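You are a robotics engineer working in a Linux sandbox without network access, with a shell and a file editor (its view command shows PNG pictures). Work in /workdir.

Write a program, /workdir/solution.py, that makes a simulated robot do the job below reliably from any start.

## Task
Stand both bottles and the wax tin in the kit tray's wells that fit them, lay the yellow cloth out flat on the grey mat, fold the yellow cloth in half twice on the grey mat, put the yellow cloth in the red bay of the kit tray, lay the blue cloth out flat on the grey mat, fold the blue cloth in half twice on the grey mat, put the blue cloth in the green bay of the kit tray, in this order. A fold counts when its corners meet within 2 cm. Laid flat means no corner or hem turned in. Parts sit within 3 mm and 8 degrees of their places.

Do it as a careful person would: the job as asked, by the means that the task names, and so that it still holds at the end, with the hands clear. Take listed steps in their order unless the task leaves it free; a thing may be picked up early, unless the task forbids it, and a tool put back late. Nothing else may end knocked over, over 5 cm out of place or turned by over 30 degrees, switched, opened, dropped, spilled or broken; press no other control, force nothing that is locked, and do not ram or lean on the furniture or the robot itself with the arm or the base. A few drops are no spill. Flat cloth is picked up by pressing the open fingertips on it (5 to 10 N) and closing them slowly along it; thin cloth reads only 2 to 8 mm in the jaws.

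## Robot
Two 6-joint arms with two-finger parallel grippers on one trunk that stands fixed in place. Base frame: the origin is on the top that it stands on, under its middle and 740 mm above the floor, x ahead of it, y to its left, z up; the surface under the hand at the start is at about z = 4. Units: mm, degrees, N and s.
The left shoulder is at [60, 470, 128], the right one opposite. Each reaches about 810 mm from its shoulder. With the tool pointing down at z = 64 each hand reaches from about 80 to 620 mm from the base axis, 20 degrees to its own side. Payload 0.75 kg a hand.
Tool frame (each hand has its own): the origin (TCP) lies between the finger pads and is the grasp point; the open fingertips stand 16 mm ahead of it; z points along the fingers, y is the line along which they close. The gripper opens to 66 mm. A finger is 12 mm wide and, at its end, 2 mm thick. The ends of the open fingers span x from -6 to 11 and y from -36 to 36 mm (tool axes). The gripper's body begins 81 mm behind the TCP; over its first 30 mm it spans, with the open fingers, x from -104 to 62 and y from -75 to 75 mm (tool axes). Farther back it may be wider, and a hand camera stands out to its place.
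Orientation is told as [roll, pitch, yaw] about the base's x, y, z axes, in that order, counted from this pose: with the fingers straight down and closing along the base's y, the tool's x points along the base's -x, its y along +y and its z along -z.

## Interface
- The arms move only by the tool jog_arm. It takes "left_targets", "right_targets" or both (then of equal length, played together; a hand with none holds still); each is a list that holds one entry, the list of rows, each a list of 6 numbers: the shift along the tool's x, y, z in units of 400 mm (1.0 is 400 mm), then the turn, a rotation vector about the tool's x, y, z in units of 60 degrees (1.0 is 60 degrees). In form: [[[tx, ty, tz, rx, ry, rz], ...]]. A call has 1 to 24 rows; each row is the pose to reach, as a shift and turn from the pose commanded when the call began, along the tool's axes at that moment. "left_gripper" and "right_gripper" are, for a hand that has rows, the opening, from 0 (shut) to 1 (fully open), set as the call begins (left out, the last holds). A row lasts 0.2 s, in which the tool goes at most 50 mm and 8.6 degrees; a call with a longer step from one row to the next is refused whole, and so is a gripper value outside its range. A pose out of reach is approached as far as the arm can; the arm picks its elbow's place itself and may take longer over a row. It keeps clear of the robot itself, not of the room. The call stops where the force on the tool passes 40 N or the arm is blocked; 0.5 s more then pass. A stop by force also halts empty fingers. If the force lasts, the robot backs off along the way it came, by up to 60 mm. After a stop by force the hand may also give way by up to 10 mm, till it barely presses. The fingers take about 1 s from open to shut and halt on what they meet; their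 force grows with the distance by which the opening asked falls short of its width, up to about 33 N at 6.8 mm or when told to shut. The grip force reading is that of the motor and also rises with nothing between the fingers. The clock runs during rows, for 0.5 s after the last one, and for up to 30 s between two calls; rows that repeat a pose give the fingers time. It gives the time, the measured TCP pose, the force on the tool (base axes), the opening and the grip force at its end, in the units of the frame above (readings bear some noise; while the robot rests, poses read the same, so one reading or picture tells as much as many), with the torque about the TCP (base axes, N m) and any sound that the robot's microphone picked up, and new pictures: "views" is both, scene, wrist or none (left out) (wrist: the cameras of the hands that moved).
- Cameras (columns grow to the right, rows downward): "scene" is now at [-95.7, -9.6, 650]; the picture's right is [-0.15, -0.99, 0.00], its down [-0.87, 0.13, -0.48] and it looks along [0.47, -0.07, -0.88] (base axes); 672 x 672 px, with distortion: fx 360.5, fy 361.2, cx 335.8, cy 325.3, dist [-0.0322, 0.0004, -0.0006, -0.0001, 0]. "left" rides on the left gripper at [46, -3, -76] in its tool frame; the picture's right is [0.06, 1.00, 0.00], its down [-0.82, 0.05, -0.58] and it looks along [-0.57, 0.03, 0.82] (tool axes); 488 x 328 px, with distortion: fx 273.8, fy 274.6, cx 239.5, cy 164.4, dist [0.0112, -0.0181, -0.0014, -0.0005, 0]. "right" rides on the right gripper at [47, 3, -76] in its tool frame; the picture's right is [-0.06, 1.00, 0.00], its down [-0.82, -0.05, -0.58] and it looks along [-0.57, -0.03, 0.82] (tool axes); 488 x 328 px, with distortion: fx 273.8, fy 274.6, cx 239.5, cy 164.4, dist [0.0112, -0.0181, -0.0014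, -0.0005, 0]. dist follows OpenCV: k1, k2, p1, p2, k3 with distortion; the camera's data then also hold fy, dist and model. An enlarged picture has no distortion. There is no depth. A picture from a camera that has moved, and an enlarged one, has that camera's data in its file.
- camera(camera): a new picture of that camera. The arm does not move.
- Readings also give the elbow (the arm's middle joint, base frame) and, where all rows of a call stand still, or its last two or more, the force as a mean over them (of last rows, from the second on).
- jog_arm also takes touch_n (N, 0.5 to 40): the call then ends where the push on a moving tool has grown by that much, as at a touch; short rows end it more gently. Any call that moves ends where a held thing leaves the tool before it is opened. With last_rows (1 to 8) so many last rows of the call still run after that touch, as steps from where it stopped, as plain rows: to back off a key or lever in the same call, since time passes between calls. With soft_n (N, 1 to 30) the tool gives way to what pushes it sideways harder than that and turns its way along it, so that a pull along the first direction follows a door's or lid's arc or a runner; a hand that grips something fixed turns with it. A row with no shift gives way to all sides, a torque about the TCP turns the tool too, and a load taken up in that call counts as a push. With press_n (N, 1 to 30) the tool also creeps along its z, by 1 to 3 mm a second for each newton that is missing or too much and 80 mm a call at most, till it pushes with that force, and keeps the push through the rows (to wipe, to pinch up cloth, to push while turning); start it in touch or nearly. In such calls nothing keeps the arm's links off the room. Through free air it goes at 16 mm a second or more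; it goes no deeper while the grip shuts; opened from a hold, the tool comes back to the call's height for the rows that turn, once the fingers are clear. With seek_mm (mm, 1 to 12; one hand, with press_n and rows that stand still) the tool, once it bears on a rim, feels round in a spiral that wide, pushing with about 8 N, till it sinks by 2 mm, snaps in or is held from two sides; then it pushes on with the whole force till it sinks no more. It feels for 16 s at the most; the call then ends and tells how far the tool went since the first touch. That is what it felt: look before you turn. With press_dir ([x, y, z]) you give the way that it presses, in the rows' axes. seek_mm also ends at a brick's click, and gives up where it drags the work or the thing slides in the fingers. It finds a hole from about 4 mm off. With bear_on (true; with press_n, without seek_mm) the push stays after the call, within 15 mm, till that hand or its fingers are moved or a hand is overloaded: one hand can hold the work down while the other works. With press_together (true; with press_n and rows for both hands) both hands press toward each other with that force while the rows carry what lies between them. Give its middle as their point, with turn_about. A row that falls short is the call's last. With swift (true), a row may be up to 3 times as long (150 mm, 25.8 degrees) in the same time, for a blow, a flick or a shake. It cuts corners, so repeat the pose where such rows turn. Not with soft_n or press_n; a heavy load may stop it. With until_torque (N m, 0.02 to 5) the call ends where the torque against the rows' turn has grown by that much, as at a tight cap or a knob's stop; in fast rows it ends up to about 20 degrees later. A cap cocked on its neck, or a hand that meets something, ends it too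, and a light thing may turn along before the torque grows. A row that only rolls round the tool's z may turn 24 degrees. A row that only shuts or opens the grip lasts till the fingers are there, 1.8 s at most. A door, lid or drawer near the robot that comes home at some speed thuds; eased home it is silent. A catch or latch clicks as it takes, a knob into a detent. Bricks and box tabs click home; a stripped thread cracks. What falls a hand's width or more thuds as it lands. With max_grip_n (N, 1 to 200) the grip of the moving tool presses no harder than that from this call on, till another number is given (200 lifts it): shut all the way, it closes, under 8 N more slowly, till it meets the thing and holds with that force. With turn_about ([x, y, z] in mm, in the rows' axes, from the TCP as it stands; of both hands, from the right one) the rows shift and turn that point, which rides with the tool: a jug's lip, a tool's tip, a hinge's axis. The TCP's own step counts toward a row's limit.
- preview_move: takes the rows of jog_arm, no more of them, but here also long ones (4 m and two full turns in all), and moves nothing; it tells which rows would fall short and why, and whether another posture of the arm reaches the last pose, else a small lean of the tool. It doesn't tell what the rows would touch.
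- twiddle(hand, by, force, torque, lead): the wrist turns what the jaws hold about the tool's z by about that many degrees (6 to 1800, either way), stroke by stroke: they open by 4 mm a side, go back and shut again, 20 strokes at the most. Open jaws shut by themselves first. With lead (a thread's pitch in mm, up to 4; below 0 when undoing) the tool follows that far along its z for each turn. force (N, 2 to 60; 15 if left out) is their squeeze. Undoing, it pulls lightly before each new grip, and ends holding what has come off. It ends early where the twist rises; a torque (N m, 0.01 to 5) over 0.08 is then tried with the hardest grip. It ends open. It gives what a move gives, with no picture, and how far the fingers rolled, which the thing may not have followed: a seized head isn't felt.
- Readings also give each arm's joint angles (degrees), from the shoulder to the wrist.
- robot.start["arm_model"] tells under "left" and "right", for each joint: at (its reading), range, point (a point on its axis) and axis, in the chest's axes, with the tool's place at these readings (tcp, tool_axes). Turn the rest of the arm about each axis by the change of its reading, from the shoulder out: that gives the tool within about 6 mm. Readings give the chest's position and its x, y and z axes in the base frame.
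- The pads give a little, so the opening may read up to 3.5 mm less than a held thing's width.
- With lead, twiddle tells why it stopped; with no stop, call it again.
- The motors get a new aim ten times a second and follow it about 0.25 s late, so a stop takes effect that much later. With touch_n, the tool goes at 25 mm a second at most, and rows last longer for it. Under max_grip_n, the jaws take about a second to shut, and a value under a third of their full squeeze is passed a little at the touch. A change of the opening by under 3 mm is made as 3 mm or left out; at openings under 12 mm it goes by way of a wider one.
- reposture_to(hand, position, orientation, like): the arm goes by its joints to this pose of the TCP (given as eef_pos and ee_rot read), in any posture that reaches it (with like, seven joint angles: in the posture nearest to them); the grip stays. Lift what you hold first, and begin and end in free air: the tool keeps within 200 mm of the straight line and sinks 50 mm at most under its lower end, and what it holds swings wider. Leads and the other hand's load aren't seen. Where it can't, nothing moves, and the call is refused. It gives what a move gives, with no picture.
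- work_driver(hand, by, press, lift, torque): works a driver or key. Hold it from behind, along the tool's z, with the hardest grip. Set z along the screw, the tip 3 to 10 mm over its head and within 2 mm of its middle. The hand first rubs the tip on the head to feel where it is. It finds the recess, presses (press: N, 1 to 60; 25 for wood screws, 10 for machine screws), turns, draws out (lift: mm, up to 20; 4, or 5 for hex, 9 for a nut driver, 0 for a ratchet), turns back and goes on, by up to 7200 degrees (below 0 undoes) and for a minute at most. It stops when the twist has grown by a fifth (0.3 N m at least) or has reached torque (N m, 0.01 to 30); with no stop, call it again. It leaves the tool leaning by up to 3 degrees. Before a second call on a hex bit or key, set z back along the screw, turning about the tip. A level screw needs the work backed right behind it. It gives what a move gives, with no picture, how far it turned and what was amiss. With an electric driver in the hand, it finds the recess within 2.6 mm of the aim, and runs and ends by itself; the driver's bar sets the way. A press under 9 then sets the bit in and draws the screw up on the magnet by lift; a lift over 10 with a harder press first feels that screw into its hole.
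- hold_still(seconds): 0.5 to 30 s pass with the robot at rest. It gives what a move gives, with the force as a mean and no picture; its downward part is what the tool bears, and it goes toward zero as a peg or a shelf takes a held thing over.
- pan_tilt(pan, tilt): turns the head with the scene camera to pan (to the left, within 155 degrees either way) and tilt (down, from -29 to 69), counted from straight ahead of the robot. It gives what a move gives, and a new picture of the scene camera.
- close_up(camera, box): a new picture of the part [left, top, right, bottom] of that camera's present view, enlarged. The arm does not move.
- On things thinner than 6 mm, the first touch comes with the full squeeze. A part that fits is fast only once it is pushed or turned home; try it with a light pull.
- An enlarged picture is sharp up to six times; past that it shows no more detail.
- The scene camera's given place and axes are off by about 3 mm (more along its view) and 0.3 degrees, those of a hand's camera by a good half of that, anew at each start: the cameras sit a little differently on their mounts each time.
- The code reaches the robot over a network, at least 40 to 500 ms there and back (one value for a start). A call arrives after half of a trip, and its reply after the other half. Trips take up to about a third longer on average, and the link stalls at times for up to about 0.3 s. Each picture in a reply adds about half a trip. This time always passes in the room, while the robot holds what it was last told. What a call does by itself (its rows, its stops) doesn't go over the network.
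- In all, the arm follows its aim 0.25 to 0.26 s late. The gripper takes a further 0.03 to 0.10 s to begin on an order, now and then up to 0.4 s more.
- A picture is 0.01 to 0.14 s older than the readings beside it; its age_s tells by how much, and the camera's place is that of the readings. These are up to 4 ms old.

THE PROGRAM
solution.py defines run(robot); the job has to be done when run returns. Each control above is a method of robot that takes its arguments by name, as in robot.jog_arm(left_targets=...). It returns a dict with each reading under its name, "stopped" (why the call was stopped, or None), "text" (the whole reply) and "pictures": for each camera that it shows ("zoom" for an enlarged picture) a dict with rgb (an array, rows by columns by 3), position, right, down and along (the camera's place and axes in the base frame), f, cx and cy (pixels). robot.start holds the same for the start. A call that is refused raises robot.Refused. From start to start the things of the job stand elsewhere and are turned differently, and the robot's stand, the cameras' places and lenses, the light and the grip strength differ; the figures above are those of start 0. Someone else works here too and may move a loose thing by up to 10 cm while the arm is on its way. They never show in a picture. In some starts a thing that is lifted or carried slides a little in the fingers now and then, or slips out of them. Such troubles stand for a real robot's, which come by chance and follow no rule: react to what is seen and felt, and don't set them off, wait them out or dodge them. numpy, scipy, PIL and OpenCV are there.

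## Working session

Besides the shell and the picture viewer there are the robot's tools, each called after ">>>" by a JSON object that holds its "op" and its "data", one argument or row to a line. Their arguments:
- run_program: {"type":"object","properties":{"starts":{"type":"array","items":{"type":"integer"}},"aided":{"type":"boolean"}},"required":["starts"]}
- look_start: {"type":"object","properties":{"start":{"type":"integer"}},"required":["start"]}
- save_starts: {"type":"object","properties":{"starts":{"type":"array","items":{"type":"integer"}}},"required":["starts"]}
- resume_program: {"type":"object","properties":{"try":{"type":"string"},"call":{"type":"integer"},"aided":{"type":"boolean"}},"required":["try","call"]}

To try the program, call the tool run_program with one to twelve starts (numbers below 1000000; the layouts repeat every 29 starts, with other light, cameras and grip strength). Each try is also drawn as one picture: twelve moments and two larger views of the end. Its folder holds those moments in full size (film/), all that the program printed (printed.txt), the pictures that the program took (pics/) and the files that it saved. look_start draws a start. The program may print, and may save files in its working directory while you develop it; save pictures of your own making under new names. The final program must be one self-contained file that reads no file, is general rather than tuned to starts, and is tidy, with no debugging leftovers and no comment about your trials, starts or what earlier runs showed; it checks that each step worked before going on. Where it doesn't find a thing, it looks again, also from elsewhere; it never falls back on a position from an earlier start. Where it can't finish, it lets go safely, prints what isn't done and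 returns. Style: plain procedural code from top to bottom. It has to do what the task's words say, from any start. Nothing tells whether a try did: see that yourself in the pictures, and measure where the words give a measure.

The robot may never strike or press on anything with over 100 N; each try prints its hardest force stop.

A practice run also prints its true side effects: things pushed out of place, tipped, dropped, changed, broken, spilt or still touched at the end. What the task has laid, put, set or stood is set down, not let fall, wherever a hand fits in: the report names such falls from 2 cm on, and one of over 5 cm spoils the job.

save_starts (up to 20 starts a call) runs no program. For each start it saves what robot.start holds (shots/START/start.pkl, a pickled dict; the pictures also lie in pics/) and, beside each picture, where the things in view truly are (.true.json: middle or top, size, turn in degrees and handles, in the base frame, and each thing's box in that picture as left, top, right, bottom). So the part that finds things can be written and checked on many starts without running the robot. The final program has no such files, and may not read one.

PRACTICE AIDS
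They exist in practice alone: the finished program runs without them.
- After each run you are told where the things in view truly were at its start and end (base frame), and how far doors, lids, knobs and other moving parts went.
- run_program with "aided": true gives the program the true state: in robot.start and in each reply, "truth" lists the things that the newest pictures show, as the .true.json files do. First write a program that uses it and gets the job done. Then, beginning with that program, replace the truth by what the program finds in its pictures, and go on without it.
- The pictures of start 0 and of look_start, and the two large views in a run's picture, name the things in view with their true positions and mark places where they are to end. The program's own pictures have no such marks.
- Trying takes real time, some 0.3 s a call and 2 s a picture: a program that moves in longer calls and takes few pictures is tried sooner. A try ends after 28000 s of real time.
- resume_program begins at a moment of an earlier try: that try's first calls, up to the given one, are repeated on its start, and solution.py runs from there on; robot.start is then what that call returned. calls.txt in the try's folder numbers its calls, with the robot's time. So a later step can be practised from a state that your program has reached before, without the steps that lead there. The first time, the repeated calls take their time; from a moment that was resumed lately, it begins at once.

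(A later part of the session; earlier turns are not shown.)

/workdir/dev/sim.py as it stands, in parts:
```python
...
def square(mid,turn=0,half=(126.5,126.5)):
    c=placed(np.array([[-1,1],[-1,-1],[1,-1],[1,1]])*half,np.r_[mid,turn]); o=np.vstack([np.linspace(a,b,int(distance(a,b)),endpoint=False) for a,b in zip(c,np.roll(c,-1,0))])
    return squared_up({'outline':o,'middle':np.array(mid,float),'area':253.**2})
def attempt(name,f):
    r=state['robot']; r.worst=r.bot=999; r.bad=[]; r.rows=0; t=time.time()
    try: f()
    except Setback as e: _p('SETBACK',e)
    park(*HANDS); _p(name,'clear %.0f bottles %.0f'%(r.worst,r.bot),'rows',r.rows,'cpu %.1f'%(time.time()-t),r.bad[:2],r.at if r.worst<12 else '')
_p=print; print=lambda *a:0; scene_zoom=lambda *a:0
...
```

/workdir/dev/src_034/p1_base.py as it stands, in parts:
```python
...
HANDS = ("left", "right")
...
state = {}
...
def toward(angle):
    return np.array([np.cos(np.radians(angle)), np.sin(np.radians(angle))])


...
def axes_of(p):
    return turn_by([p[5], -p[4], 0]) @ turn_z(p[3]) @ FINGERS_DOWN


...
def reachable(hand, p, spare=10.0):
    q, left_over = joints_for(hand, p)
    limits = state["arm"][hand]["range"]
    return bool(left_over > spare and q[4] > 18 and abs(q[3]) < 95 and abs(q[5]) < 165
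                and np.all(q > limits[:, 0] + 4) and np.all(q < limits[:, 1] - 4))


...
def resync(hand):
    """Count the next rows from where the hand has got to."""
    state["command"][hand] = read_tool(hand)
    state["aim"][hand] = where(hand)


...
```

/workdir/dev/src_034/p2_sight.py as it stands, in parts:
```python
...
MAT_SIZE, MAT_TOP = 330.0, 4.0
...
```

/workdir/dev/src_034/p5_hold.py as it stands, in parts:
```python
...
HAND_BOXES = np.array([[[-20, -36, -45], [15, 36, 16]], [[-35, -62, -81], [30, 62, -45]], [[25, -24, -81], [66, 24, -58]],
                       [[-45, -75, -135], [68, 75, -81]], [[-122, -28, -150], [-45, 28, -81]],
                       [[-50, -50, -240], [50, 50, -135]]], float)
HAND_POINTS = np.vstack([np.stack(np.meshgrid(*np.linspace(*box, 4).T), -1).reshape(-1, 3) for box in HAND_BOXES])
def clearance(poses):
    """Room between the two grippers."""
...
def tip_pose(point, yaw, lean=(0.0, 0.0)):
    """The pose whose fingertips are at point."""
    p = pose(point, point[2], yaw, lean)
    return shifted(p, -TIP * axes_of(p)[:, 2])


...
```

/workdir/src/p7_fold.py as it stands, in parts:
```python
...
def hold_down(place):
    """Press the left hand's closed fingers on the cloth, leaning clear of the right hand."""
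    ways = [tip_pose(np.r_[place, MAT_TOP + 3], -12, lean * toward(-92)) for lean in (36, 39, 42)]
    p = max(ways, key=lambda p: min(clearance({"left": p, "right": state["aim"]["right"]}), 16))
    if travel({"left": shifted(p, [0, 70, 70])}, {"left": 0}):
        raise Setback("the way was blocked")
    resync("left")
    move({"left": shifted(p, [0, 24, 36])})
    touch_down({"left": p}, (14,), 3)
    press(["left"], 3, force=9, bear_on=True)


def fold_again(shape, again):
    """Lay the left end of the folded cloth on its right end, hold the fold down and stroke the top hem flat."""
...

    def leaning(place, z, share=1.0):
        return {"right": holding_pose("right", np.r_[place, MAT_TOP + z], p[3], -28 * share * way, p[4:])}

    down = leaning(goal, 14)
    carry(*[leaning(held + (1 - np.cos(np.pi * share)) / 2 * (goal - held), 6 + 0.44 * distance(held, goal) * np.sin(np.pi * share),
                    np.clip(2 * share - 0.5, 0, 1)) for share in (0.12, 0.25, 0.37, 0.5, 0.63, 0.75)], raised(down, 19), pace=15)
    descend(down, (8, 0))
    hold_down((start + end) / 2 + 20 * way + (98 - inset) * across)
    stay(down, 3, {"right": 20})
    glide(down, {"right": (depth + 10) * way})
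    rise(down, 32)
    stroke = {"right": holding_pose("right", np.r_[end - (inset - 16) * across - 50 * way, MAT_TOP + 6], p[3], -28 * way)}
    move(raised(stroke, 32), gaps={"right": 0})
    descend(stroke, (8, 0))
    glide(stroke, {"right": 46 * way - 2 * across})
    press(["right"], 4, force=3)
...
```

```bash
cd /workdir && cat src/p4_cloth.py src/p5_hold.py
```

```text
# ---------------------------------------------------------------- seeing cloth

CLOTH_SIZE = 253.0


def region_mask(camera, corners):
    """The pixels that show the inside of a polygon."""
    border = np.vstack([np.linspace(a, b, 12) for a, b in zip(corners, np.roll(corners, -1, 0))])
    mask = np.zeros(camera["rgb"].shape[:2], np.uint8)
    return cv2.fillPoly(mask, [project(camera, border).round().astype(np.int32)], 1) > 0


def free_table():
    """The table to the left of the tray."""
    near, far = placed([[-TRAY_SIZE[0] / 2, TRAY_SIZE[1] / 2 + 4], [TRAY_SIZE[0] / 2, TRAY_SIZE[1] / 2 + 4]], state["tray"])
    return np.insert([[10, near[1]], near, far, [745, far[1]], [745, 560], [10, 560]], 2, 0, 1)


def cloth_mask(camera, colour, region):
    _, hue, saturation, value = balanced(camera)
    if colour == "yellow":
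        mask = (hue > 34) & (hue < 85) & (saturation > 0.24) & (value > 0.15)
    else:
        mask = (hue > 195) & (hue < 240) & (saturation > 0.22) & (value > 0.12)
    return biggest(opened(mask & region_mask(camera, region), 3))


def cloth_shape(camera, colour, z, region):
    """The cloth's outline at height z (anticlockwise, a point each mm), its area and its tips; None if unseen."""
    mask = cloth_mask(camera, colour, region)
    if mask.sum() < 300:
        return None
    contour = max(cv2.findContours(mask.astype(np.uint8), cv2.RETR_EXTERNAL, cv2.CHAIN_APPROX_NONE)[0], key=len)
    ring = on_plane(camera, gaussian_filter1d(contour[:, 0].astype(float), 1.2, axis=0, mode="wrap"), z)[:, :2]
    area = cv2.contourArea(ring.astype(np.float32), True)
    ring = ring[::1 if area > 0 else -1]
    ring = np.vstack([ring, ring[:1]])
    walked = np.r_[0, np.cumsum(np.linalg.norm(np.diff(ring, axis=0), axis=1))]
    outline = np.stack([np.interp(np.arange(walked[-1]), walked, ring[:, k]) for k in (0, 1)], 1)
    light = cv2.GaussianBlur(camera["rgb"].astype(np.float32).mean(2), (0, 0), 1.5)
    shape = {"camera": camera, "outline": outline, "area": abs(area),
             "middle": on_plane(camera, np.argwhere(mask)[::7, ::-1], z).mean(0)[:2]}
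    shape["tips"] = find_tips(outline, lambda points: sample(light, project(camera, np.insert(points, 2, z, -1))))
    return shape


def fit_line(points):
    """A point on the best line through the points, its way from the first to the last, and the scatter."""
    middle = points.mean(0)
    _, spread, axes = np.linalg.svd(points - middle, full_matrices=False)
    return middle, axes[0] * np.sign(axes[0] @ (points[-1] - points[0])), spread[1] / np.sqrt(len(points))


def cross(a, b):
    return a[..., 0] * b[..., 1] - a[..., 1] * b[..., 0]


def crossing(first, second):
    return first[0] + first[1] * cross(second[0] - first[0], second[1]) / (cross(first[1], second[1]) + 1e-9)


def find_tips(outline, light_at):
    """The pointed places of an outline. Each is rated by how much it looks like a corner of one flat layer."""
    ahead, behind = np.roll(outline, -16, 0) - outline, np.roll(outline, 16, 0) - outline
    angles = np.degrees(np.arctan2(cross(ahead, behind), (ahead * behind).sum(1))) % 360
    tips = []
    for index in np.flatnonzero((angles == minimum_filter1d(angles, 25, mode="wrap")) & (angles < 140)):
        sides = [fit_line(outline.take(index + way * np.arange(5, 28), 0, mode="wrap")) for way in (1, -1)]
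        place, angle = outline[index], (heading(sides[1][1]) - heading(sides[0][1])) % 360
        blunt = distance(crossing(*sides), place)
        spokes = toward(heading(sides[0][1]) + angle * np.linspace(0.18, 0.82, 9)).T
        light = light_at(place + np.arange(9, 34, 2)[:, None, None] * spokes)
        uneven = np.std(light) / np.mean(light)
        flaws = [(angle - 90) / 16, max(blunt - 1.2, 0) / 1.6, (sides[0][2] + sides[1][2]) / 1.2, uneven / 0.05]
        tips.append({"place": place, "index": index, "angle": angle, "sides": [side[1] for side in sides], "flaws": flaws,
                     "inward": toward(heading(sides[0][1]) + angle / 2), "clean": 1 / (1 + np.sum(np.square(flaws)) / 2)})
    return tips


def quadrilateral(outline):
    """The corners (near left, near right, far right, far left) where the outline's four main sides cross."""
    corners = cv2.boxPoints(cv2.minAreaRect(outline.astype(np.float32))).astype(float)
    corners = corners[np.argsort([(heading(corner - corners.mean(0)) - 90) % 360 for corner in corners])]
    for band in (30, 12, 5):
        lines = []
        for a, b in zip(corners, np.roll(corners, -1, 0)):
            along, off = (outline - a) @ unit(b - a) / distance(a, b), cross(unit(b - a), outline - a)
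            near = np.flatnonzero((np.abs(along - 0.5) < 0.38) & (np.abs(off) < band))
            lines.append(fit_line(outline[near[np.argsort(along[near])]]) if len(near) > 20 else (a, unit(b - a)))
        corners = np.array([crossing(lines[k - 1], lines[k]) for k in range(4)])
    return corners


def squared_up(shape):
    """Add to a shape its quadrilateral, the sides' lengths, and how far the outline strays from corners and sides."""
    corners, outline = quadrilateral(shape["outline"]), shape["outline"]
    ends = list(zip(corners, np.roll(corners, -1, 0)))
    off = np.min([cross(unit(b - a), outline - a) for a, b in ends], 0)
    from_corners = np.linalg.norm(outline[:, None] - corners, axis=2)
    return dict(shape, corners=corners, sides=np.array([distance(a, b) for a, b in ends]), missing=from_corners.min(0),
                ragged=np.abs(off[from_corners.min(1) > 25]).max(initial=0))


def sharp_edges(light):
    """The strength of sharp edges such as hems. The soft shading of a crease counts for little."""
    fine = cv2.GaussianBlur(light, (0, 0), 1.0) - cv2.GaussianBlur(light, (0, 0), 3.5)
    x, y = cv2.Sobel(fine, -1, 1, 0) / 8, cv2.Sobel(fine, -1, 0, 1) / 8
    xx, xy, yy = [cv2.GaussianBlur(product, (0, 0), 1.6) for product in (x * x, x * y, y * y)]
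    return np.sqrt(np.hypot(xx - yy, 2 * xy))


def corner_spread(camera, colour, tip):
    """How far apart the layers' corners lie at a folded cloth's open corner.

    The top layer is the part that no hem cuts off from the inside; the lower layers show as tips of the outline.
    """
    spot, dots = np.r_[tip["place"], heading(tip["inward"]) - 45], 3
    points = grid((-25, -25), (65, 65), 12, 1 / dots)
    local = points[..., :2].copy()
    points[..., :2] = placed(local, spot)
    pixels, depth = project(camera, points), local.sum(2)
    cloth = cloth_mask(camera, colour, square_of(np.r_[placed([20, 20], spot), spot[2]], (100, 100), 12))
    cloth = opened(sample(cloth.astype(np.uint8), pixels, cv2.INTER_NEAREST), 5)
    hems = sharp_edges(np.log(sample(camera["rgb"].max(2).astype(np.float32), pixels) + 12)) > 0.01
    parts = cv2.connectedComponents(opened(cloth & ~hems, 9).astype(np.uint8))[1]
    inside = parts[(parts > 0) & (depth > depth[cloth].max(initial=0) - 43)]
    if not len(inside):
        return CLOTH_SIZE
    top, outline = local[parts == np.bincount(inside).argmax()], local[cloth]
    disc = cv2.getStructuringElement(cv2.MORPH_ELLIPSE, (8 * dots + 1, 8 * dots + 1)).astype(np.float32)
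    pointed = cloth & (cv2.filter2D(cloth.astype(np.float32), -1, disc / disc.sum()) < 0.34) & (local.max(2) < 42)
    corners = np.vstack([top[top.sum(1).argmin()] - 1.8, local[pointed]] + [outline[(outline @ toward(way)).argmin()] for way in (30, 45, 60)])
    return np.linalg.norm(corners[:, None] - corners, axis=2).max()


def hand_zoom(place, yaw):
    """An enlarged picture of a place on the mat from the right hand's camera, which faces yaw; None if out of reach."""
    target = np.r_[place, 10]
    ways = [gazing("right", target, yaw + turn, slant, far) for far in (190, 215) for slant in (38, 30, 22) for turn in (0, -15, 15)]
    ways = [p for p in ways if reachable("right", p, 15) and tip_of(p)[2] > 45]
    if not ways:
        return None
    travel({"right": at_height(ways[0], max(ways[0][2], 110))}, {"right": FULL_GAP})
    resync("right")
    move({"right": ways[0]}, rest=1)
    camera = view_camera({"hand": "right", "joints": read_joints("right"), "mount": state["mount"]["right"]})
    whole = np.array(camera["rgb"].shape[1::-1])
    corner = np.clip(project(camera, target) - whole * [0.25, 0.3], 0, whole / 2 - 1)
    box = [int(v) for v in np.r_[corner, corner + whole / 2]]
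    return view_camera(hand_view("right", state["robot"].close_up(camera="right", box=box)["pictures"]["zoom"]))


def cloth_on_table(colour, lift=1.5):
    """The shape of a cloth that lies on the table, from an enlarged picture; or None."""
    park(*HANDS)
    rough = cloth_shape(scene_picture(), colour, MAT_TOP, free_table())
    if not rough:
        return None
    camera = scene_zoom(np.insert(rough["outline"], 2, MAT_TOP, 1))
    shape = cloth_shape(camera, colour, surface(rough["middle"]) + lift, free_table())
    return squared_up(shape) if shape and shape["area"] > 0.1 * CLOTH_SIZE ** 2 else None


def cloth_on_tray(colour, felts):
    """The shape of a cloth that lies in or over these bays; or None."""
    park(*HANDS)
    locate_tray()
    middles = np.array([BAYS[felt] for felt in felts])
    spot = np.r_[placed(middles.mean(0), state["tray"]), state["tray"][2]]
    region = square_of(spot, np.ptp(middles, axis=0) + BAY_SIZE + 50, TRAY_TOP)
    shape = cloth_shape(scene_zoom(region), colour, TRAY_FLOOR + 6, region)
    return squared_up(shape) if shape and shape["area"] > 0.07 * CLOTH_SIZE ** 2 else None


def find_cloth(colour):
    """The shape of a cloth wherever it lies. If it is not seen at once, the head looks round."""
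    shape = cloth_on_table(colour) or cloth_on_tray(colour, BAYS)
    for head in ((30, 48), (10, 66), (-35, 48)):
        if not shape:
            aim_head(*head)
            shape = cloth_on_table(colour)
            aim_head(*state["head"])
            shape = shape or cloth_on_tray(colour, BAYS)
    if not shape:
        raise GiveUp(f"the {colour} cloth was not found")
    return shape


# ---------------------------------------------------------------- holding cloth

HAND_BOXES = np.array([[[-20, -36, -45], [15, 36, 16]], [[-35, -62, -81], [30, 62, -45]], [[25, -24, -81], [66, 24, -58]],
                       [[-45, -75, -135], [68, 75, -81]], [[-122, -28, -150], [-45, 28, -81]],
                       [[-50, -50, -240], [50, 50, -135]]], float)
HAND_POINTS = np.vstack([np.stack(np.meshgrid(*np.linspace(*box, 4).T), -1).reshape(-1, 3) for box in HAND_BOXES])


def clearance(poses):
    """Room between the two grippers."""
    room = []
    for a, b in ((poses["left"], poses["right"]), (poses["right"], poses["left"])):
        points = ((HAND_POINTS @ axes_of(a).T + a[:3] - b[:3]) @ axes_of(b))[:, None]
        outside = np.maximum(np.maximum(HAND_BOXES[:, 0] - points, points - HAND_BOXES[:, 1]), 0)
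        room.append(np.linalg.norm(outside, axis=2).min())
    return min(room)


def surface(place):
    """Height of the top under a place: the mat or the table."""
    mat = state["mat"]
    local = turn_z(-mat[2])[:2, :2] @ (np.asarray(place)[:2] - mat[:2])
    return MAT_TOP if np.abs(local).max() < MAT_SIZE / 2 else 0.0


def tip_pose(point, yaw, lean=(0.0, 0.0)):
    """The pose whose fingertips are at point."""
    p = pose(point, point[2], yaw, lean)
    return shifted(p, -TIP * axes_of(p)[:, 2])


def tip_of(p):
    return p[:3] + TIP * axes_of(p)[:, 2]


def holding_pose(hand, point, yaw, tilt=(0.0, 0.0), least=(0.0, 0.0)):
    """Fingertips at point and leaning by least and by what the reach leaves of tilt, or away from the shoulder."""
    out = outward(hand, point)
    ways = [(lean, share) for lean in range(0, 76, 3) for share in (1, 0.85, 0.7, 0.5, 0.25, 0)[:6 if np.any(tilt) else 1]]
    for lean, share in sorted(ways, key=lambda way: way[0] - 30 * way[1]):
        p = tip_pose(point, np.clip(yaw, out - 150, out + 150), lean * toward(out) + share * np.array(tilt) + least)
        if reachable(hand, p, 14) and (HAND_POINTS[64:] @ axes_of(p)[2]).min() + p[2] > 14:
            return p
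    raise Setback("out of reach")


def holding_poses(points, yaws, tilts=None, least=0):
    """Poses for both hands, leaning apart by least, or as far as they need."""
    middle = np.mean(list(points.values()), 0)
    for apart in range(least, 45, 4):
        poses = {hand: holding_pose(hand, point, yaws[hand], tilts[hand] if tilts else (0, 0), apart * unit((middle - point)[:2]))
                 for hand, point in points.items()}
        if clearance(poses) > 16:
            return poses
    raise Setback("no room for both hands")


def pinch_pose(hand, place, yaw, least=0):
    """Both fingertips level on the top at place, or None if that is out of reach."""
    out = outward(hand, place)
    yaw = out + wrap(yaw - out)
    way = toward(yaw) * np.sign(toward(yaw) @ toward(out))
    for lean in range(least, 41, 4):
        slant = np.sin(np.radians(lean))
        p = tip_pose(np.r_[place[:2] + 12 * slant * way, surface(place) + 6 * slant], yaw, lean * way)
        if reachable(hand, p, 14) and reachable(hand, shifted(p, [0, 0, 70]), 4):
            return p
    return None


def press(hands, rows, gaps=None, force=5, **options):
    stay(hands, rows, gaps, press_n=force, **options)


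def descend(poses, heights, **options):
    """Come down over the poses by way of these heights, making up for the joints' lag on each leg."""
    for height in heights:
        for hand in poses:
            resync(hand)
        move({hand: shifted(p, [0, 0, height]) for hand, p in poses.items()}, pace=max(8, height * 1.5), **(options if height == heights[-1] else {}))


def jaw_line(p, inward):
    """The level direction along which the jaws close, counted the way that inward points."""
    line = unit(axes_of(p)[:2, 1])
    return line * np.sign(line @ inward)


def holds(hands):
    return all(gap(hand) > 0.55 for hand in hands)


def touch_down(poses, heights, force):
    """Come down on the poses until the fingertips press with that force. An arm is the stiffer the nearer its hand is."""
    descend(poses, heights)
    for hand in poses:
        resync(hand)
    move({hand: shifted(p, [0, 0, -distance(p, state["arm"][hand]["shoulder"]) ** 2 / 55000]) for hand, p in poses.items()}, pace=7)
    for rows in (3, 2):
        press(poses, rows, force=force)


def braced(hand, p):
    """The pose from which a hand yields to p as it presses: it slips and tips away from its shoulder."""
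    back = -0.45 * (distance(p, state["arm"][hand]["shoulder"]) / 520) ** 5 * toward(outward(hand, p))
    return shifted(p, np.r_[3.5 * back, 0, 0, back])


def wait_for_jaws(hands):
    """Wait until the closing fingers have come to rest."""
    for _ in range(5):
        before = [gap(hand) for hand in hands]
        stay(hands, 1, dict.fromkeys(hands, 0))
        if np.abs(np.subtract(before, [gap(hand) for hand in hands])).max() < 0.35:
            return


def pinch(poses, widths, inwards, force=7, sweep=1.0, bites=(0, 4, 10)):
    """Press the open fingertips on the cloth; the inner one pins it while the outer one sweeps its edge up.

    With no sweep both fingers close on a pleat. A hand that ends empty tries again, wider by the next of the bites.
    """
    inwards = {hand: jaw_line(p, inwards[hand]) for hand, p in poses.items()}
    tilts, empty = dict.fromkeys(poses, 1.2 * sweep), list(poses)
    if travel(raised(poses, 70), widths):
        raise Setback("the way was blocked")
    for again, more in enumerate(bites):
        more = min(more, FULL_GAP - max(widths.values()))
        wider = {hand: widths[hand] + more for hand in empty}
        if again:
            rise(empty, 14)
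            stay(empty, 2, wider)
        touch_down({hand: shifted(braced(hand, poses[hand]), np.r_[sweep * more / 2 * inwards[hand], 0, 0, tilts[hand] * inwards[hand]])
                    for hand in empty}, (32, 14), force)
        before = {hand: where(hand) for hand in empty}
        follow({hand: [shifted(before[hand], np.r_[sweep * (wider[hand] / 2 + 3) * inwards[hand], -2] * share) for share in (0.7, 1, 1)]
                for hand in empty}, dict.fromkeys(empty, 0), press_n=force)
        wait_for_jaws(empty)
        empty = [hand for hand in empty if not holds([hand])]
        if not empty:
            return
        for hand in empty:
            tilts[hand] += (1.2 if again else 2) * np.sign((where(hand) - before[hand])[:2] @ inwards[hand])
    raise Setback("the cloth was not caught")


def carry(*steps, **options):
    """Move the hands that hold cloth through steps, each of which holds a pose for each hand."""
    stopped = move({hand: [step[hand] for step in steps] for hand in steps[0]}, **options)
    if stopped or not all(gap(hand) > 0.15 for hand in steps[0]):
        raise Setback(stopped or "the cloth slipped out")


def raised(poses, by):
    return {hand: shifted(p, [0, 0, by]) for hand, p in poses.items()}


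def rise(hands, by=80, gaps=None):
    move({hand: shifted(state["aim"][hand], [0, 0, by]) for hand in hands}, pace=20, gaps=gaps)


def let_go():
    """Lower what the hands still hold, open them and draw them up."""
    for hand in HANDS:
        resync(hand)
    for hand in HANDS:
        point, p = tip_of(where(hand)), where(hand)
        if holds([hand]) and gap(hand) < 14 and point[2] > 45:
            move({hand: shifted(p, [0, 0, 40 - point[2]])}, pace=25)
    stay(HANDS, 3, dict.fromkeys(HANDS, 30))
    move({hand: at_height(state["aim"][hand], max(state["aim"][hand][2], 140)) for hand in HANDS}, pace=25)


def glide(poses, by):
    """Shift the hands from the poses at a steady height. A soft joint that turns back lets the hand sag at first."""
    for share, sag in ((1 / 3, 5.5), (2 / 3, 2), (1, 0)):
        for hand in poses:
            resync(hand)
        move({hand: shifted(p, np.r_[share * by[hand], sag * np.clip(0.2 - unit(by[hand]) @ toward(outward(hand, p)), 0, 1)])
              for hand, p in poses.items()}, pace=8)


def set_down(poses, inwards, stroke, width=13):
    """Bring the held edges down to their poses, open the jaws to width and slide them off outwards."""
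    descend(poses, (8, 0))
    stay(poses, 2, dict.fromkeys(poses, width))
    glide(poses, {hand: -(stroke + 8) * jaw_line(p, inwards[hand]) for hand, p in poses.items()})
    rise(poses, 30)
    rise(poses, 50, dict.fromkeys(poses, 44))


def flat_pinch(hand, place, line):
    """The handiest pose with both fingertips on the top at place and the jaws along line."""
    ways = [p for p in (pinch_pose(hand, place, heading(line) + turn) for turn in (90, -90)) if p is not None]
    if not ways:
        raise Setback("out of reach")
    return min(ways, key=lambda p: abs(p[3] - outward(hand, place)))


def iron(tip, hand, start):
    """Stroke a corner flat from so far inside it and press its crease, while the other hand holds the cloth down."""
    other, inward = HANDS[hand == "left"], tip["inward"]
    stroking, holding = flat_pinch(hand, tip["place"] + start * inward, inward), flat_pinch(other, tip["place"] + 280 * inward, inward)
    if travel(raised({hand: stroking, other: holding}, 45), {hand: 16, other: 0}):
        raise Setback("the way was blocked")
    touch_down({other: holding}, (20,), 3)
    press([other], 3, force=12, bear_on=True)
    stroking = raised({hand: stroking}, 5.5)
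    descend(stroking, (20, 7, 0))
    glide(stroking, {hand: -(start - 13) * inward})
    press([hand], 4, force=8)
    resync(other)
    rise(HANDS, 70)


def slide(shape, by):
    """Press a closed fingertip of each hand on the flat cloth and draw it along."""
    ahead = shape["corners"].mean(0) + [85 * by[0] / np.abs(by).sum(), 0]
    places = {hand: ahead + [0, 100 * SIDE[hand]] for hand in HANDS}
    poses = {hand: flat_pinch(hand, places[hand], [0, 1]) for hand in HANDS}
    travel(raised(poses, 60), dict.fromkeys(poses, 0))
    touch_down(poses, (20,), 3)
    move({hand: shifted(state["aim"][hand], by + 4 * unit(by)) for hand in poses}, pace=8, press_n=3)
    rise(poses, 60)


def pull_taut():
    """Draw the hands apart until the cloth between them is taut. Returns how far apart the fingertips then are."""
    for hand in ("left", "right", "left"):
        before = where(hand)
        apart = axes_of(state["aim"][hand]).T @ [0, SIDE[hand], 0]
        stay([hand], 14, press_n=2, press_dir=apart.round(4).tolist())
        if distance(before, where(hand)) < 25:
            break
    return distance(*[tip_of(where(hand)) for hand in HANDS])
```

```bash
cd /workdir && cat src/p6_spread.py; python3 dev/sim.py x
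```

```text
# ---------------------------------------------------------------- spreading a cloth

def bite_of(tip):
    """How far inside and outside a tip the two fingers come down."""
    return tip.get("bite") or (34.0, 9.0)


def corner_pinches(hand, tip):
    """The ways in which a hand can pinch a tip of the cloth, as (cost, pose), best first."""
    bite = bite_of(tip)
    place = tip["place"] + tip["inward"] * (bite[0] - bite[1]) / 2
    ways = []
    for skew in (0, 25, -25, 50, -50):
        for yaw in heading(tip["inward"]) + skew + np.array([90, -90]):
            for least in (0, 8, 16, 24):
                p = pinch_pose(hand, place, yaw, least)
                if p is not None and off_tray(place + np.outer([-1, 1], toward(yaw + 90)) * sum(bite) / 2).min() > 14:
                    ways.append((abs(skew) / 25 + np.linalg.norm(p[4:]) / 30 + abs(p[3] - outward(hand, place)) / 200, p))
    return sorted(ways, key=lambda way: way[0])


def landing_yaw(hand, p, inward, turn, way):
    """The yaw that lays a corner, pinched at p, with its other face up, once the cloth is turned and faces way along x."""
    facing_way = turn + wrap(heading([way, 0]) - heading(jaw_line(p, inward)) - turn)
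    return p[3] + facing_way + 45 * way * SIDE[hand]


def pair_pinch(tips, middle):
    """The cost, the poses at which the hands pinch their tips together, and the yaws at which they lay them; or None."""
    across = tips["left"]["place"] - tips["right"]["place"]
    turn, way = wrap(90 - heading(across)), np.sign(cross(middle - tips["right"]["place"], across))
    ways = {hand: [] for hand in HANDS}
    for hand in HANDS:
        for cost, p in corner_pinches(hand, tips[hand]):
            yaw = landing_yaw(hand, p, tips[hand]["inward"], turn, way)
            twist = abs(yaw - outward(hand, state["mat"][:2] + [0, 110 * SIDE[hand]]))
            if twist < 135:
                ways[hand].append((cost + twist / 400, p, yaw))
    for left, right in sorted(((a, b) for a in ways["left"] for b in ways["right"]), key=lambda pair: pair[0][0] ** 2 + pair[1][0] ** 2)[:300]:
        poses = {"left": left[1], "right": right[1]}
        closed = {hand: shifted(p, 18 * jaw_line(p, tips[hand]["inward"])) for hand, p in poses.items()}
        if clearance(closed) > 10 and clearance(poses) > 10:
            return {"cost": left[0] + right[0], "tips": tips, "turn": turn, "way": way,
                    "poses": poses, "yaws": {"left": left[2], "right": right[2]}}
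    return None


def pair_merit(a, b, round_trip):
    """How likely two tips are neighbouring corners: clean ones, with one straight hem between them."""
    walk = abs(wrap(a["index"] - b["index"], round_trip))
    return (np.hypot(a["clean"], 0.2) * np.hypot(b["clean"], 0.2) * (distance(a["place"], b["place"]) / walk) ** 3
            * np.interp(walk / CLOTH_SIZE, [0.5, 0.95, 1.04, 1.12], [0.2, 1, 1, 0.03]))


def stretched(plan, middle, z, span, share=1.0):
    """The hands' poses with the cloth between them, when they have made that share of the turn which lines it up."""
    half = span / 2 * toward(90 - (1 - share) * plan["turn"])
    return holding_poses({hand: np.r_[middle + SIDE[hand] * half, z] for hand in HANDS},
                         {hand: p[3] + share * (plan["yaws"][hand] - p[3]) for hand, p in plan["poses"].items()})


def lifting_steps(plan):
    """The steps from a pinch of two tips to where the cloth hangs free over the mat."""
    ends = [tip["place"] + bite_of(tip)[0] * jaw_line(plan["poses"][hand], tip["inward"]) for hand, tip in plan["tips"].items()]
    between, over = np.mean(ends, 0), np.array([np.clip(state["mat"][0], 300, 360), state["mat"][1]])
    return [stretched(plan, between + share * (over - between), z, distance(*ends) - 12, share)
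            for share, z in ((0, 90), (0.25, 190), (0.5, CLOTH_SIZE + 10), (0.75, CLOTH_SIZE + 30), (1, CLOTH_SIZE + 30))]


def best_pair(shape, tips):
    """The best way to take two tips together, with its merit; or None."""
    pairs = [(pair_merit(a, b, len(shape["outline"])), a, b) for a in tips for b in tips
             if a["place"][1] - b["place"][1] > -0.25 * distance(a["place"], b["place"]) and distance(a["place"], b["place"]) > 100]
    best = None
    for merit, a, b in sorted(pairs, key=lambda pair: -pair[0])[:10]:
        if best and best["merit"] > merit:
            break
        plan = pair_pinch({"left": a, "right": b}, shape["middle"])
        if plan and (not best or merit / (1 + plan["cost"] / 4) > best["merit"]):
            try:
                best = dict(plan, merit=merit / (1 + plan["cost"] / 4), lift=lifting_steps(plan))
            except Setback:
                continue
    return best


def corner_tips(shape):
    """The corners of a shape's quadrilateral as tips."""
    corners, tips = shape["corners"], []
    for k, corner in enumerate(corners):
        sides = [unit(corners[k - 3] - corner), unit(corners[k - 1] - corner)]
        tips.append({"place": corner, "sides": sides, "inward": unit(sum(sides)), "clean": 1 / (1 + (shape["missing"][k] / 20) ** 2),
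                     "index": np.linalg.norm(shape["outline"] - corner, axis=1).argmin()})
    return tips


def trail(hand, p, inward, stroke):
    """Lift the cloth that a hand has pinched at p so that it falls open, and draw it out across the mat. Returns where the hand let go."""
    mat = state["mat"]
    tail, head = (np.array([215, -110]), np.array([370, 190])) if hand == "left" else (np.array([220, 170]), mat[:2] + [70, -120])
    yaw = outward(hand, head) + wrap(p[3] + heading(head - tail) - heading(jaw_line(p, inward)) - outward(hand, head))
    yaw = np.clip(yaw, outward(hand, head) - 130, outward(hand, head) + 130)
    long = 1.36 * CLOTH_SIZE
    carry({hand: shifted(p, [0, 0, 60])}, {hand: holding_pose(hand, [*(0.8 * p[:2] + 0.2 * tail), long], (p[3] + yaw) / 2)},
          {hand: holding_pose(hand, [*tail, long + 20], yaw)}, pace=30, rest=3)
    tilt = 25 * unit(tail - head)
    carry(*[{hand: holding_pose(hand, [*(tail + share * (head - tail)), z], yaw, share * tilt)}
            for share, z in ((0.2, long - 70), (0.75, 70), (1, 30))], pace=25)
    set_down({hand: holding_pose(hand, [*head, surface(head) + 8], yaw, tilt)}, {hand: unit(tail - head)}, stroke)
    return head + 20 * unit(head - tail)


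def best_single(tips):
    """The hand, the tip and the pose for taking one of the tips."""
    options = [(tip["clean"] / (1 + cost / 4), hand, tip, p) for tip in tips for hand in HANDS for cost, p in corner_pinches(hand, tip)[:1]]
    if not options:
        raise Setback("out of reach")
    return max(options, key=lambda option: option[0])[1:]


def draw_out(shape):
    """Trail the cloth by its best tip."""
    hand, tip, p = best_single(shape["tips"])
    pinch({hand: p}, {hand: sum(bite_of(tip))}, {hand: tip["inward"]})
    return [(trail(hand, p, tip["inward"], bite_of(tip)[0]), tip["clean"])]


def shake_out(tips):
    """Trail a doubled cloth by a pleat of its top layer, so that the layers part."""
    hand, tip, p = best_single([dict(tip, bite=(72.0, -28.0)) for tip in tips])
    pinch({hand: p}, {hand: sum(bite_of(tip))}, {hand: tip["inward"]}, 4, 0)
    trail(hand, p, tip["inward"], 20)


def take_off_tray(shape):
    """Take a cloth off the tray by a pleat of its top layer, and trail it across the mat."""
    local, room = in_tray(shape["middle"]) + [-18, 18], np.array(BAY_SIZE) / 2 - 34
    bay = min(BAYS.values(), key=lambda bay: distance(bay, local))
    line = toward(state["tray"][2] - 45)
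    p = shifted(flat_pinch("right", placed(np.clip(local, bay - room, bay + room), state["tray"]), line), [0, 0, TRAY_FLOOR + 4])
    pinch({"right": p}, {"right": 44}, {"right": line}, 4, 0)
    trail("right", p, line, 20)


def lay_middle():
    """The place on the mat at which both hands reach a flat cloth best."""
    mat = state["mat"]
    return mat[:2] + np.clip([370, -25] - mat[:2], -12, 12)


def stretch_and_lay(plan):
    """Lift the cloth by two tips, stretch it between the hands and draw it down on the mat, over the mat's edge."""
    pinch(plan["poses"], {hand: sum(bite_of(tip)) for hand, tip in plan["tips"].items()}, {hand: tip["inward"] for hand, tip in plan["tips"].items()})
    carry(*plan["lift"], pace=30)
    taut = pull_taut() - 4
    span, middle, way = min(taut, CLOTH_SIZE - 20), lay_middle(), plan["way"]
    inset = np.clip((CLOTH_SIZE - span) / 2, 15, 30)
    start = np.array([max(state["mat"][0] - way * (MAT_SIZE / 2 + 55), 135 if span > 170 else 220), middle[1]])
    end = middle + [way * (CLOTH_SIZE / 2 - inset - 10), 0]
    carry(stretched(plan, start - [way * 15, 0], CLOTH_SIZE + 30, span), pace=25, rest=3)
    places = {hand: end + [0, SIDE[hand] * span / 2] for hand in HANDS}
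    inwards = {hand: unit([-way, -SIDE[hand]]) for hand in HANDS}
    downs = holding_poses({hand: np.r_[places[hand], MAT_TOP + 8] for hand in HANDS}, plan["yaws"],
                          {hand: 25 * inwards[hand] for hand in HANDS})
    carry(*[stretched(plan, start + [way * far, 0], CLOTH_SIZE - drop, span) for far, drop in ((0, 10), (50, 45), (110, 95))],
          stretched(plan, end - [way * 70, 0], 65, span), raised(downs, 16), pace=20)
    set_down(downs, inwards, 1.4 * inset)
    return [(places[hand] - 25 * inwards[hand], plan["tips"][hand]["clean"] * (1 if CLOTH_SIZE - 80 < taut < CLOTH_SIZE - 20 else 0.4)) for hand in HANDS]


def on_mat(points, margin=0.0):
    mat = state["mat"]
    return np.abs((np.asarray(points) - mat[:2]) @ turn_z(mat[2])[:2, :2]).max() < MAT_SIZE / 2 - margin


def nearly_flat(shape):
    return np.abs(shape["sides"] / CLOTH_SIZE - 1).max() < 0.08 and shape["area"] > 0.88 * CLOTH_SIZE ** 2


def lies_flat(shape, leeway):
    """An upturned near corner seems to fall shorter than a far one, as the camera sees it aslant."""
    return (np.abs(shape["sides"] / CLOTH_SIZE - 1).max() < 0.04 * leeway and shape["ragged"] < 11 * leeway
            and np.all(shape["missing"] / leeway < [14, 17, 10, 10]))


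def rough_corners(shape, before, pinched):
    """Which corners to iron: at first those that were pinched or fall short, later those that ironing still improves."""
    if not before:
        return [k for k, corner in enumerate(shape["corners"])
                if shape["missing"][k] > 7 or any(distance(corner, place) < 45 for place, _ in pinched)]
    gain = before[-1] - shape["missing"]
    return [k for k in range(4) if len(before) < 3 and shape["missing"][k] > 8 and (len(before) == 1 or gain[k] > 2)]


def rate_held_tips(tips, pinched, in_vain):
    """Tips that were just held are corners still, if creased ones. But where that was in vain, their hem has to hang free next."""
    for tip in tips:
        for place, clean in pinched:
            if in_vain and distance(place, tip["place"]) < 50:
                tip["clean"] = 0.0
            elif distance(place, tip["place"]) < 30:
                tip["clean"] = max(tip["clean"], 0.6 * clean)


def spread(colour, doubled):
    """Lay a cloth out flat on the mat. Returns its shape."""
    pinched, ironed, slid, share, best, stalled = [], [], 0, 0.0, 0.0, 0
    for turn in range(40):
        shape = find_cloth(colour)
        earlier, share = share, shape["area"] / CLOTH_SIZE ** 2
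        stalled = stalled + 1 if share < min(0.68, best + 0.05) else 0
        best = max(best, share)
        try:
            if nearly_flat(shape) and abs(heading(shape["corners"][0] - shape["corners"][1]) - 90) < 14 and slid < 3:
                middle, rough = shape["corners"].mean(0), rough_corners(shape, ironed, pinched)
                if not on_mat(shape["corners"], 2) or distance(middle, lay_middle()) > 32:
                    slid += 1
                    slide(shape, (lay_middle() + state["mat"][:2]) / 2 - middle)
                    continue
                if rough:
                    ironed.append(shape["missing"])
                    for k in rough:
                        iron(corner_tips(shape)[k], "left" if k in (0, 3) else "right", np.clip(2 * shape["missing"][k] + 30, 55, 90))
                    continue
                if lies_flat(shape, np.interp(turn, [7, 19], [1, 1.5])):
                    return shape
            rate_held_tips(shape["tips"], pinched, 0.7 < share < earlier + 0.06)
            pinched, ironed, slid = [], [], 0
            if off_tray(shape["middle"]) < 0:
                take_off_tray(shape)
            elif stalled > 1 or doubled and turn == 0 and share < 0.6:
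                best, stalled = 0.0, 0
                shake_out(shape["tips"] if turn else corner_tips(shape)[2:3])
            else:
                pair = best_pair(shape, shape["tips"])
                pinched = stretch_and_lay(pair) if pair and pair["merit"] > (0.04 if turn else 0.1) else draw_out(shape)
        except (Setback, state["robot"].Refused):
            let_go()
    raise GiveUp(f"the {colour} cloth would not lie flat")
[395. -10.   0.]
fold2 clear 5 bottles 119 rows 133 cpu 0.6 [('right', array([ 323., -153.,   32.,    2.,   19.,   20.]), array([-1., 18., 47.]), 277)] ['hold_down', 'press', 'stay', 'follow']
[345. -60.   0.]
fold2 clear 16 bottles 129 rows 132 cpu 0.6 [] 
[395. -60.   0.]
fold2 clear 16 bottles 128 rows 133 cpu 0.6 [] 
[345. -10.   0.]
fold2 clear 16 bottles 119 rows 135 cpu 0.6 [] 
[295. -10.   0.]
fold2 clear 16 bottles 117 rows 135 cpu 0.6 [] 
```

```bash
cd /workdir && cat > /tmp/t1.py <<'EOF'
import sys; sys.argv=['x','x']
__name__='m'
exec(open('/workdir/dev/sim.py').read())
mat=(395,-10)
state['mat']=np.r_[mat,0.]; state['tray']=np.r_[np.add(mat,[10,-320]),0.]
for h in HANDS: resync(h)
g=hold_down
def hold_down(place):
    r=state['aim']['right']; _p('right',r.round(1),'place',place)
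    for yaw in (-24,-12,0,12):
        _p(yaw,[(lean,round(clearance({'left':tip_pose(np.r_[place,7],yaw,lean*toward(-92)),'right':r})),reachable('left',tip_pose(np.r_[place,7],yaw,lean*toward(-92))),round((HAND_POINTS[64:]@axes_of(tip_pose(np.r_[place,7],yaw,lean*toward(-92)))[2]).min()+tip_pose(np.r_[place,7],yaw,lean*toward(-92))[2])) for lean in (36,39,42,45,48)])
    p=tip_pose(np.r_[place,7],-12,42*toward(-92))
    for a,b in ((p,r),(r,p)):
        points = ((HAND_POINTS @ axes_of(a).T + a[:3] - b[:3]) @ axes_of(b))[:, None]
        outside = np.linalg.norm(np.maximum(np.maximum(HAND_BOXES[:, 0] - points, points - HAND_BOXES[:, 1]), 0),axis=2)
        i,j=np.unravel_index(outside.argmin(),outside.shape); _p(outside.min(),HAND_POINTS[i],j)
    g(place)
x=max(state['mat'][0]-148,215)+63; y=max(state['mat'][1]-20,-70)
attempt('fold2',lambda:fold_again(square([x,y],2,(63,126)),0))
EOF
python3 /tmp/t1.py; diff dev/src_034/p7_fold.py src/p7_fold.py | head -80
```

```text
right [ 321.7 -108.9   32.1    2.    19.3   20.3] place [275.72 -51.21]
-24 [(36, 0, True, 16), (39, 2, True, 11), (42, 7, True, 6), (45, 11, True, 2), (48, 16, True, -3)]
-12 [(36, 0, True, 17), (39, 2, True, 13), (42, 6, True, 8), (45, 11, True, 3), (48, 15, True, -1)]
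0 [(36, 1, True, 19), (39, 6, True, 15), (42, 9, True, 10), (45, 10, True, 5), (48, 10, True, 1)]
12 [(36, 2, True, 16), (39, 5, True, 11), (42, 5, True, 6), (45, 5, True, 2), (48, 4, True, -3)]
6.392085166561628 [-35. -62. -45.] 1
9.015847436127444 [  8.33  62.   -45.  ] 1
fold2 clear 5 bottles 119 rows 133 cpu 0.7 [('right', array([ 323., -153.,   32.,    2.,   19.,   20.]), array([-1., 18., 47.]), 277)] ['hold_down', 'press', 'stay', 'follow']
89c89
<     goal = end - (depth + OPTION["short"]) * way + ((tip_of(where("right"))[:2] - held) @ across - 6) * across
---
>     goal = end - (depth + 18) * way + ((tip_of(where("right"))[:2] - held) @ across - 2) * across
140,143c140,149
< def neat(shape, sides, leeway):
<     """Whether a folded cloth shows one clean rectangle with about these sides: no layer juts out or is turned back."""
<     return bool(shape and np.abs(shape["sides"] - sides).max() < 14 * leeway and shape["ragged"] < 9 * leeway
<                 and shape["missing"].max() < 16 * leeway)
---
> def smooth_corner(tip):
>     """Stroke over the open corner of a cloth in its bay, just clear of the layers, and press it down."""
>     inward = tip["inward"]
>     stroking = raised({"right": flat_pinch("right", tip["place"] + 55 * inward, inward)}, TRAY_FLOOR + OPTION["high"])
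>     if travel(raised(stroking, 60), {"right": 16}):
>         raise Setback("the way was blocked")
>     descend(stroking, (20, 7, 0))
>     glide(stroking, {"right": -38 * inward})
>     press(["right"], 6, force=9)
>     rise(["right"], 70)
147,149c153,156
<     """The shape of a cloth that lies neatly on the mat with so many folds."""
<     shape = cloth_on_table(colour, 1 + 2 * folds)
<     if not neat(shape, np.tile([CLOTH_SIZE / folds, CLOTH_SIZE / 2], 2) + 1.5, leeway) or not on_mat(shape["corners"], -6 * leeway):
---
>     """The shape of a cloth that lies on the mat with so many folds: one clean rectangle, with no layer jutting out or turned back."""
>     shape, sides = cloth_on_table(colour, 1 + 2 * folds), np.tile([CLOTH_SIZE / folds, CLOTH_SIZE / 2], 2) + 1.5
>     if not (shape and np.abs(shape["sides"] - sides).max() < 14 * leeway and shape["ragged"] < 9 * leeway
>             and shape["missing"].max() < 16 * leeway and on_mat(shape["corners"], -6 * leeway)):
154c161,171
< def lies_in_bay(colour, felt, leeway):
---
> def check_corners(colour, halved, quartered, leeway):
>     """The corners of a twice folded cloth have to meet, and the upper layers must not overhang and hide the lower ones."""
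>     tip = corner_tips(quartered)[2]
>     if (halved["corners"][2] - tip["place"]) @ unit(quartered["corners"][3] - tip["place"]) > 6 * leeway ** 2:
>         raise Setback("the upper layers overhang")
>     if corner_spread(hand_zoom(tip["place"], 135) or quartered["camera"], colour, tip) > 25 * leeway:
>         raise Setback("the corners do not meet")
> 
> 
> def see_stowed(colour, felt):
>     """The open corner of a cloth that lies folded within its bay, and how far apart its layers' corners are."""
156c173,177
<     return neat(shape, CLOTH_SIZE / 2, leeway) and np.all(np.abs(in_tray(shape["outline"]) - BAYS[felt]) < np.array(BAY_SIZE) / 2 + 3)
---
>     if not (shape and abs(shape["area"] / CLOTH_SIZE ** 2 - 0.25) < 0.05 and shape["ragged"] < 14
>             and np.all(np.abs(in_tray(shape["outline"]) - BAYS[felt]) < np.array(BAY_SIZE) / 2 + 3)):
>         return None, CLOTH_SIZE
>     tip = corner_tips(shape)[0]
>     return tip, corner_spread(shape["camera"], colour, tip)
159c180
< def fold_and_stow(colour, felt, attempt):
---
> def fold_and_stow(colour, felt, doubled, leeway):
161,162c182
<     leeway = 1 + attempt / 12
<     fold_flat(spread(colour, attempt > 0))
---
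>     fold_flat(spread(colour, doubled))
164c184
<         shape = see_folded(colour, 1, leeway)
---
>         halved = see_folded(colour, 1, leeway)
166c186
<             fold_again(shape, again)
---
>             fold_again(halved, again)
171c191
<         shape = see_folded(colour, 2, leeway)
---
>         quartered = see_folded(colour, 2, leeway)
172a193
>         check_corners(colour, halved, quartered, leeway)
174c195
<             stow(shape, felt, again)
---
>             stow(quartered, felt, again)
178c199,204
<     if not lies_in_bay(colour, felt, leeway):
```

```bash
cd /workdir && python3 - <<'EOF'
p='src/p7_fold.py'; s=open(p).read()
s=s.replace("ways = [tip_pose(np.r_[place, MAT_TOP + 3], -12, lean * toward(-92)) for lean in (36, 39, 42)]","ways = [tip_pose(np.r_[place, MAT_TOP + 3], yaw, lean * toward(-92)) for lean in (36, 39, 42) for yaw in (-12, 0)]")
s=s.replace("hold_down((start + end) / 2 + 20 * way","hold_down((start + end) / 2 + 15 * way")
open(p,'w').write(s)
EOF
python3 dev/sim.py x; dev/build.sh dev/keys.py dev/e28.py; cat dev/harness.py; grep -n "def hand_view" -A22 src/p2_sight.py; grep -n "def view_camera" -A22 src/p2_sight.py; grep -n "def gazing" -A14 src/p*.py
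```

```text
[395. -10.   0.]
fold2 clear 10 bottles 119 rows 133 cpu 0.5 [('right', array([ 323., -153.,   32.,    2.,   19.,   20.]), array([-1., 18., 47.]), 277)] ['touch_down', 'press', 'stay', 'follow']
[345. -60.   0.]
fold2 clear 18 bottles 129 rows 132 cpu 0.6 [] 
[395. -60.   0.]
fold2 clear 18 bottles 128 rows 133 cpu 0.6 [] 
[345. -10.   0.]
fold2 clear 17 bottles 119 rows 133 cpu 0.5 [] 
[295. -10.   0.]
fold2 clear 17 bottles 117 rows 133 cpu 0.5 [] 
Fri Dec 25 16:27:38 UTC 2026
undefined: set()
unused: ['_survey', '_find_cloth', '_spread', '_fold_flat', '_fold_again', '_stow', '_pinch', '_let_go', '_off_wells', '_run', '_see_folded', '_corner_spread', '_hand_zoom', '_check_corners', '_see_stowed', '_smooth_corner', '_fold_and_stow', 'tell'] []


# ======== dev harness
import pickle as _pk, time as _tm, builtins as _bi, traceback as _tb, sys as _sys
np.set_printoptions(linewidth=200,suppress=True,precision=1)
_LOG=[]; _TXT=open('log.txt','w'); _PICS={}
def print(*a):
    _TXT.write(' '.join(str(x) for x in a)+'\n'); _TXT.flush()
def truth(name):
    for d in _LOG[::-1]:
        for t in d.get('truth') or []:
            if t['name']==name: return t
def _keep(r,what,args):
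    d={k:v for k,v in r.items() if k not in('pictures','text')}
    d['pictures']={}
    for c,p in (r.get('pictures') or {}).items():
        d['pictures'][c]={k:v for k,v in p.items() if k!='rgb'}; d['pictures'][c]['n']=_PICS.get(c,0); _PICS[c]=_PICS.get(c,0)+1
    d['text']=r.get('text','')[:600] if what=='jog_arm' and ('press_n' in args or r.get('stopped')) else ''; d['what']=what; d['args']=args; d['wall']=_tm.time()
    d['stack']=[f.name for f in _tb.extract_stack() if f.filename.endswith('solution.py')][2:-2]
    d['state']=_pk.dumps({k:v for k,v in state.items() if k not in('robot','reply','scene','mount')})
    _LOG.append(d); return d
class _Spy:
    def __init__(s,r): s.r=r; s.start=r.start; s.Refused=r.Refused; _keep(r.start,'start',{})
    def __getattr__(s,name):
        def call(**kw):
            t=_tm.time(); r=getattr(s.r,name)(**kw); d=_keep(r,name,kw)
            line=f"#{len(_LOG)-1} {'>'.join(x for x in d['stack'][-5:] if x not in('follow',))} {name if name!='jog_arm' else ''} t={r.get('time')} w={_tm.time()-t:.0f}"
            line+=''.join(f" {c}:{p['n']}" for c,p in d['pictures'].items())
            if name=='jog_arm':
                old=state['reply']; state['reply']=r
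                for h in HANDS:
                    if h+'_targets' in kw: line+=f" |{h[0]} n{len(kw[h+'_targets'][0])} {where(h)} F{r[h+'_ft_force']} g{r[h+'_finger_gap']}/{r[h+'_gripper_force']}"
                state['reply']=old
                if r['stopped']: line+=' STOP '+r['stopped'][:120]
            print(line)
            return r
        return call
def tell(*names):
    for n in names:
        t=truth(n)
        if t: print('   TRUTH',n,t.get('own_corners',t.get('centre')),t.get('lies_open'),t.get('top_z',t.get('tilt')))
_inner=run
def run(robot):
    try: _inner(_Spy(robot))
    except Exception:
        print(_tb.format_exc()); _bi.print(_tb.format_exc()[-300:])
    finally: _pk.dump(_LOG,open('log.pkl','wb'))
67:def hand_view(hand, picture):
68-    """A hand camera's picture, with the joint readings and the camera's nominal place in the tool."""
69-    place, axes = read_tool(hand)
70-    mount = dict(picture, position=axes.T @ (picture["position"] - place),
71-                 **{k: axes.T @ picture[k] for k in ("right", "down", "along")})
72-    return {"hand": hand, "joints": read_joints(hand), "mount": mount}
73-
74-
75-def view_camera(view, errors=None):
76-    """The true camera of a hand view."""
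77-    errors = state["arm"][view["hand"]]["errors"] if errors is None else errors
78-    place, axes = true_tool(view["hand"], view["joints"], errors)
79-    mount = nudged(view["mount"], errors[11:17])
80-    return dict(mount, position=place + axes @ mount["position"],
81-                **{k: axes @ mount[k] for k in ("right", "down", "along")})
82-
83-
84-def wrist_camera(hand):
85-    """The true camera of the hand's picture in the last reply."""
86-    return view_camera(hand_view(hand, state["reply"]["pictures"][hand]))
87-
88-
89-def finger_mask(view):
75:def view_camera(view, errors=None):
76-    """The true camera of a hand view."""
77-    errors = state["arm"][view["hand"]]["errors"] if errors is None else errors
78-    place, axes = true_tool(view["hand"], view["joints"], errors)
79-    mount = nudged(view["mount"], errors[11:17])
80-    return dict(mount, position=place + axes @ mount["position"],
81-                **{k: axes @ mount[k] for k in ("right", "down", "along")})
82-
83-
84-def wrist_camera(hand):
85-    """The true camera of the hand's picture in the last reply."""
86-    return view_camera(hand_view(hand, state["reply"]["pictures"][hand]))
87-
88-
89-def finger_mask(view):
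90-    """The pixels of a hand view that its open fingers may hide."""
91-    mount = view["mount"]
92-    mask = np.zeros(mount["rgb"].shape[:2], np.uint8)
93-    for side in (-1, 1):
94-        outline = [[11, 29, 21], [-10, 29, 21], [-24, 33, -40], [-40, 33, -62], [-30, 90, -70], [15, 75, -22]]
95-        cv2.fillPoly(mask, [project(mount, np.array(outline) * [1, side, 1]).astype(np.int32)], 1)
96-    return mask
97-
src/p2_sight.py:295:def gazing(hand, target, yaw, slant, far, roll=0.0):
src/p2_sight.py-296-    """A pose whose camera faces yaw and sees target from far away, slant degrees from straight down."""
src/p2_sight.py-297-    lean = (slant - 35) * toward(yaw) + roll * toward(yaw + 90)
src/p2_sight.py-298-    p = pose((0, 0), 0, yaw, lean)
src/p2_sight.py-299-    mount = state["mount"][hand]
src/p2_sight.py-300-    axes = axes_of(p)
src/p2_sight.py-301-    look = unit(mount["along"] - 0.15 * mount["down"])
src/p2_sight.py-302-    p[:3] = np.asarray(target, float) - far * axes @ look - axes @ mount["position"]
src/p2_sight.py-303-    return facing(hand, p)
src/p2_sight.py-304-
src/p2_sight.py-305-
src/p2_sight.py-306-def calibration_poses(hand):
src/p2_sight.py-307-    """Views of the mat and the tray from all sides that the hand can reach."""
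src/p2_sight.py-308-    mat, tray = np.r_[state["mat"][:2], 0], np.r_[state["tray"][:2], 0]
src/p2_sight.py-309-    if hand == "left":
```

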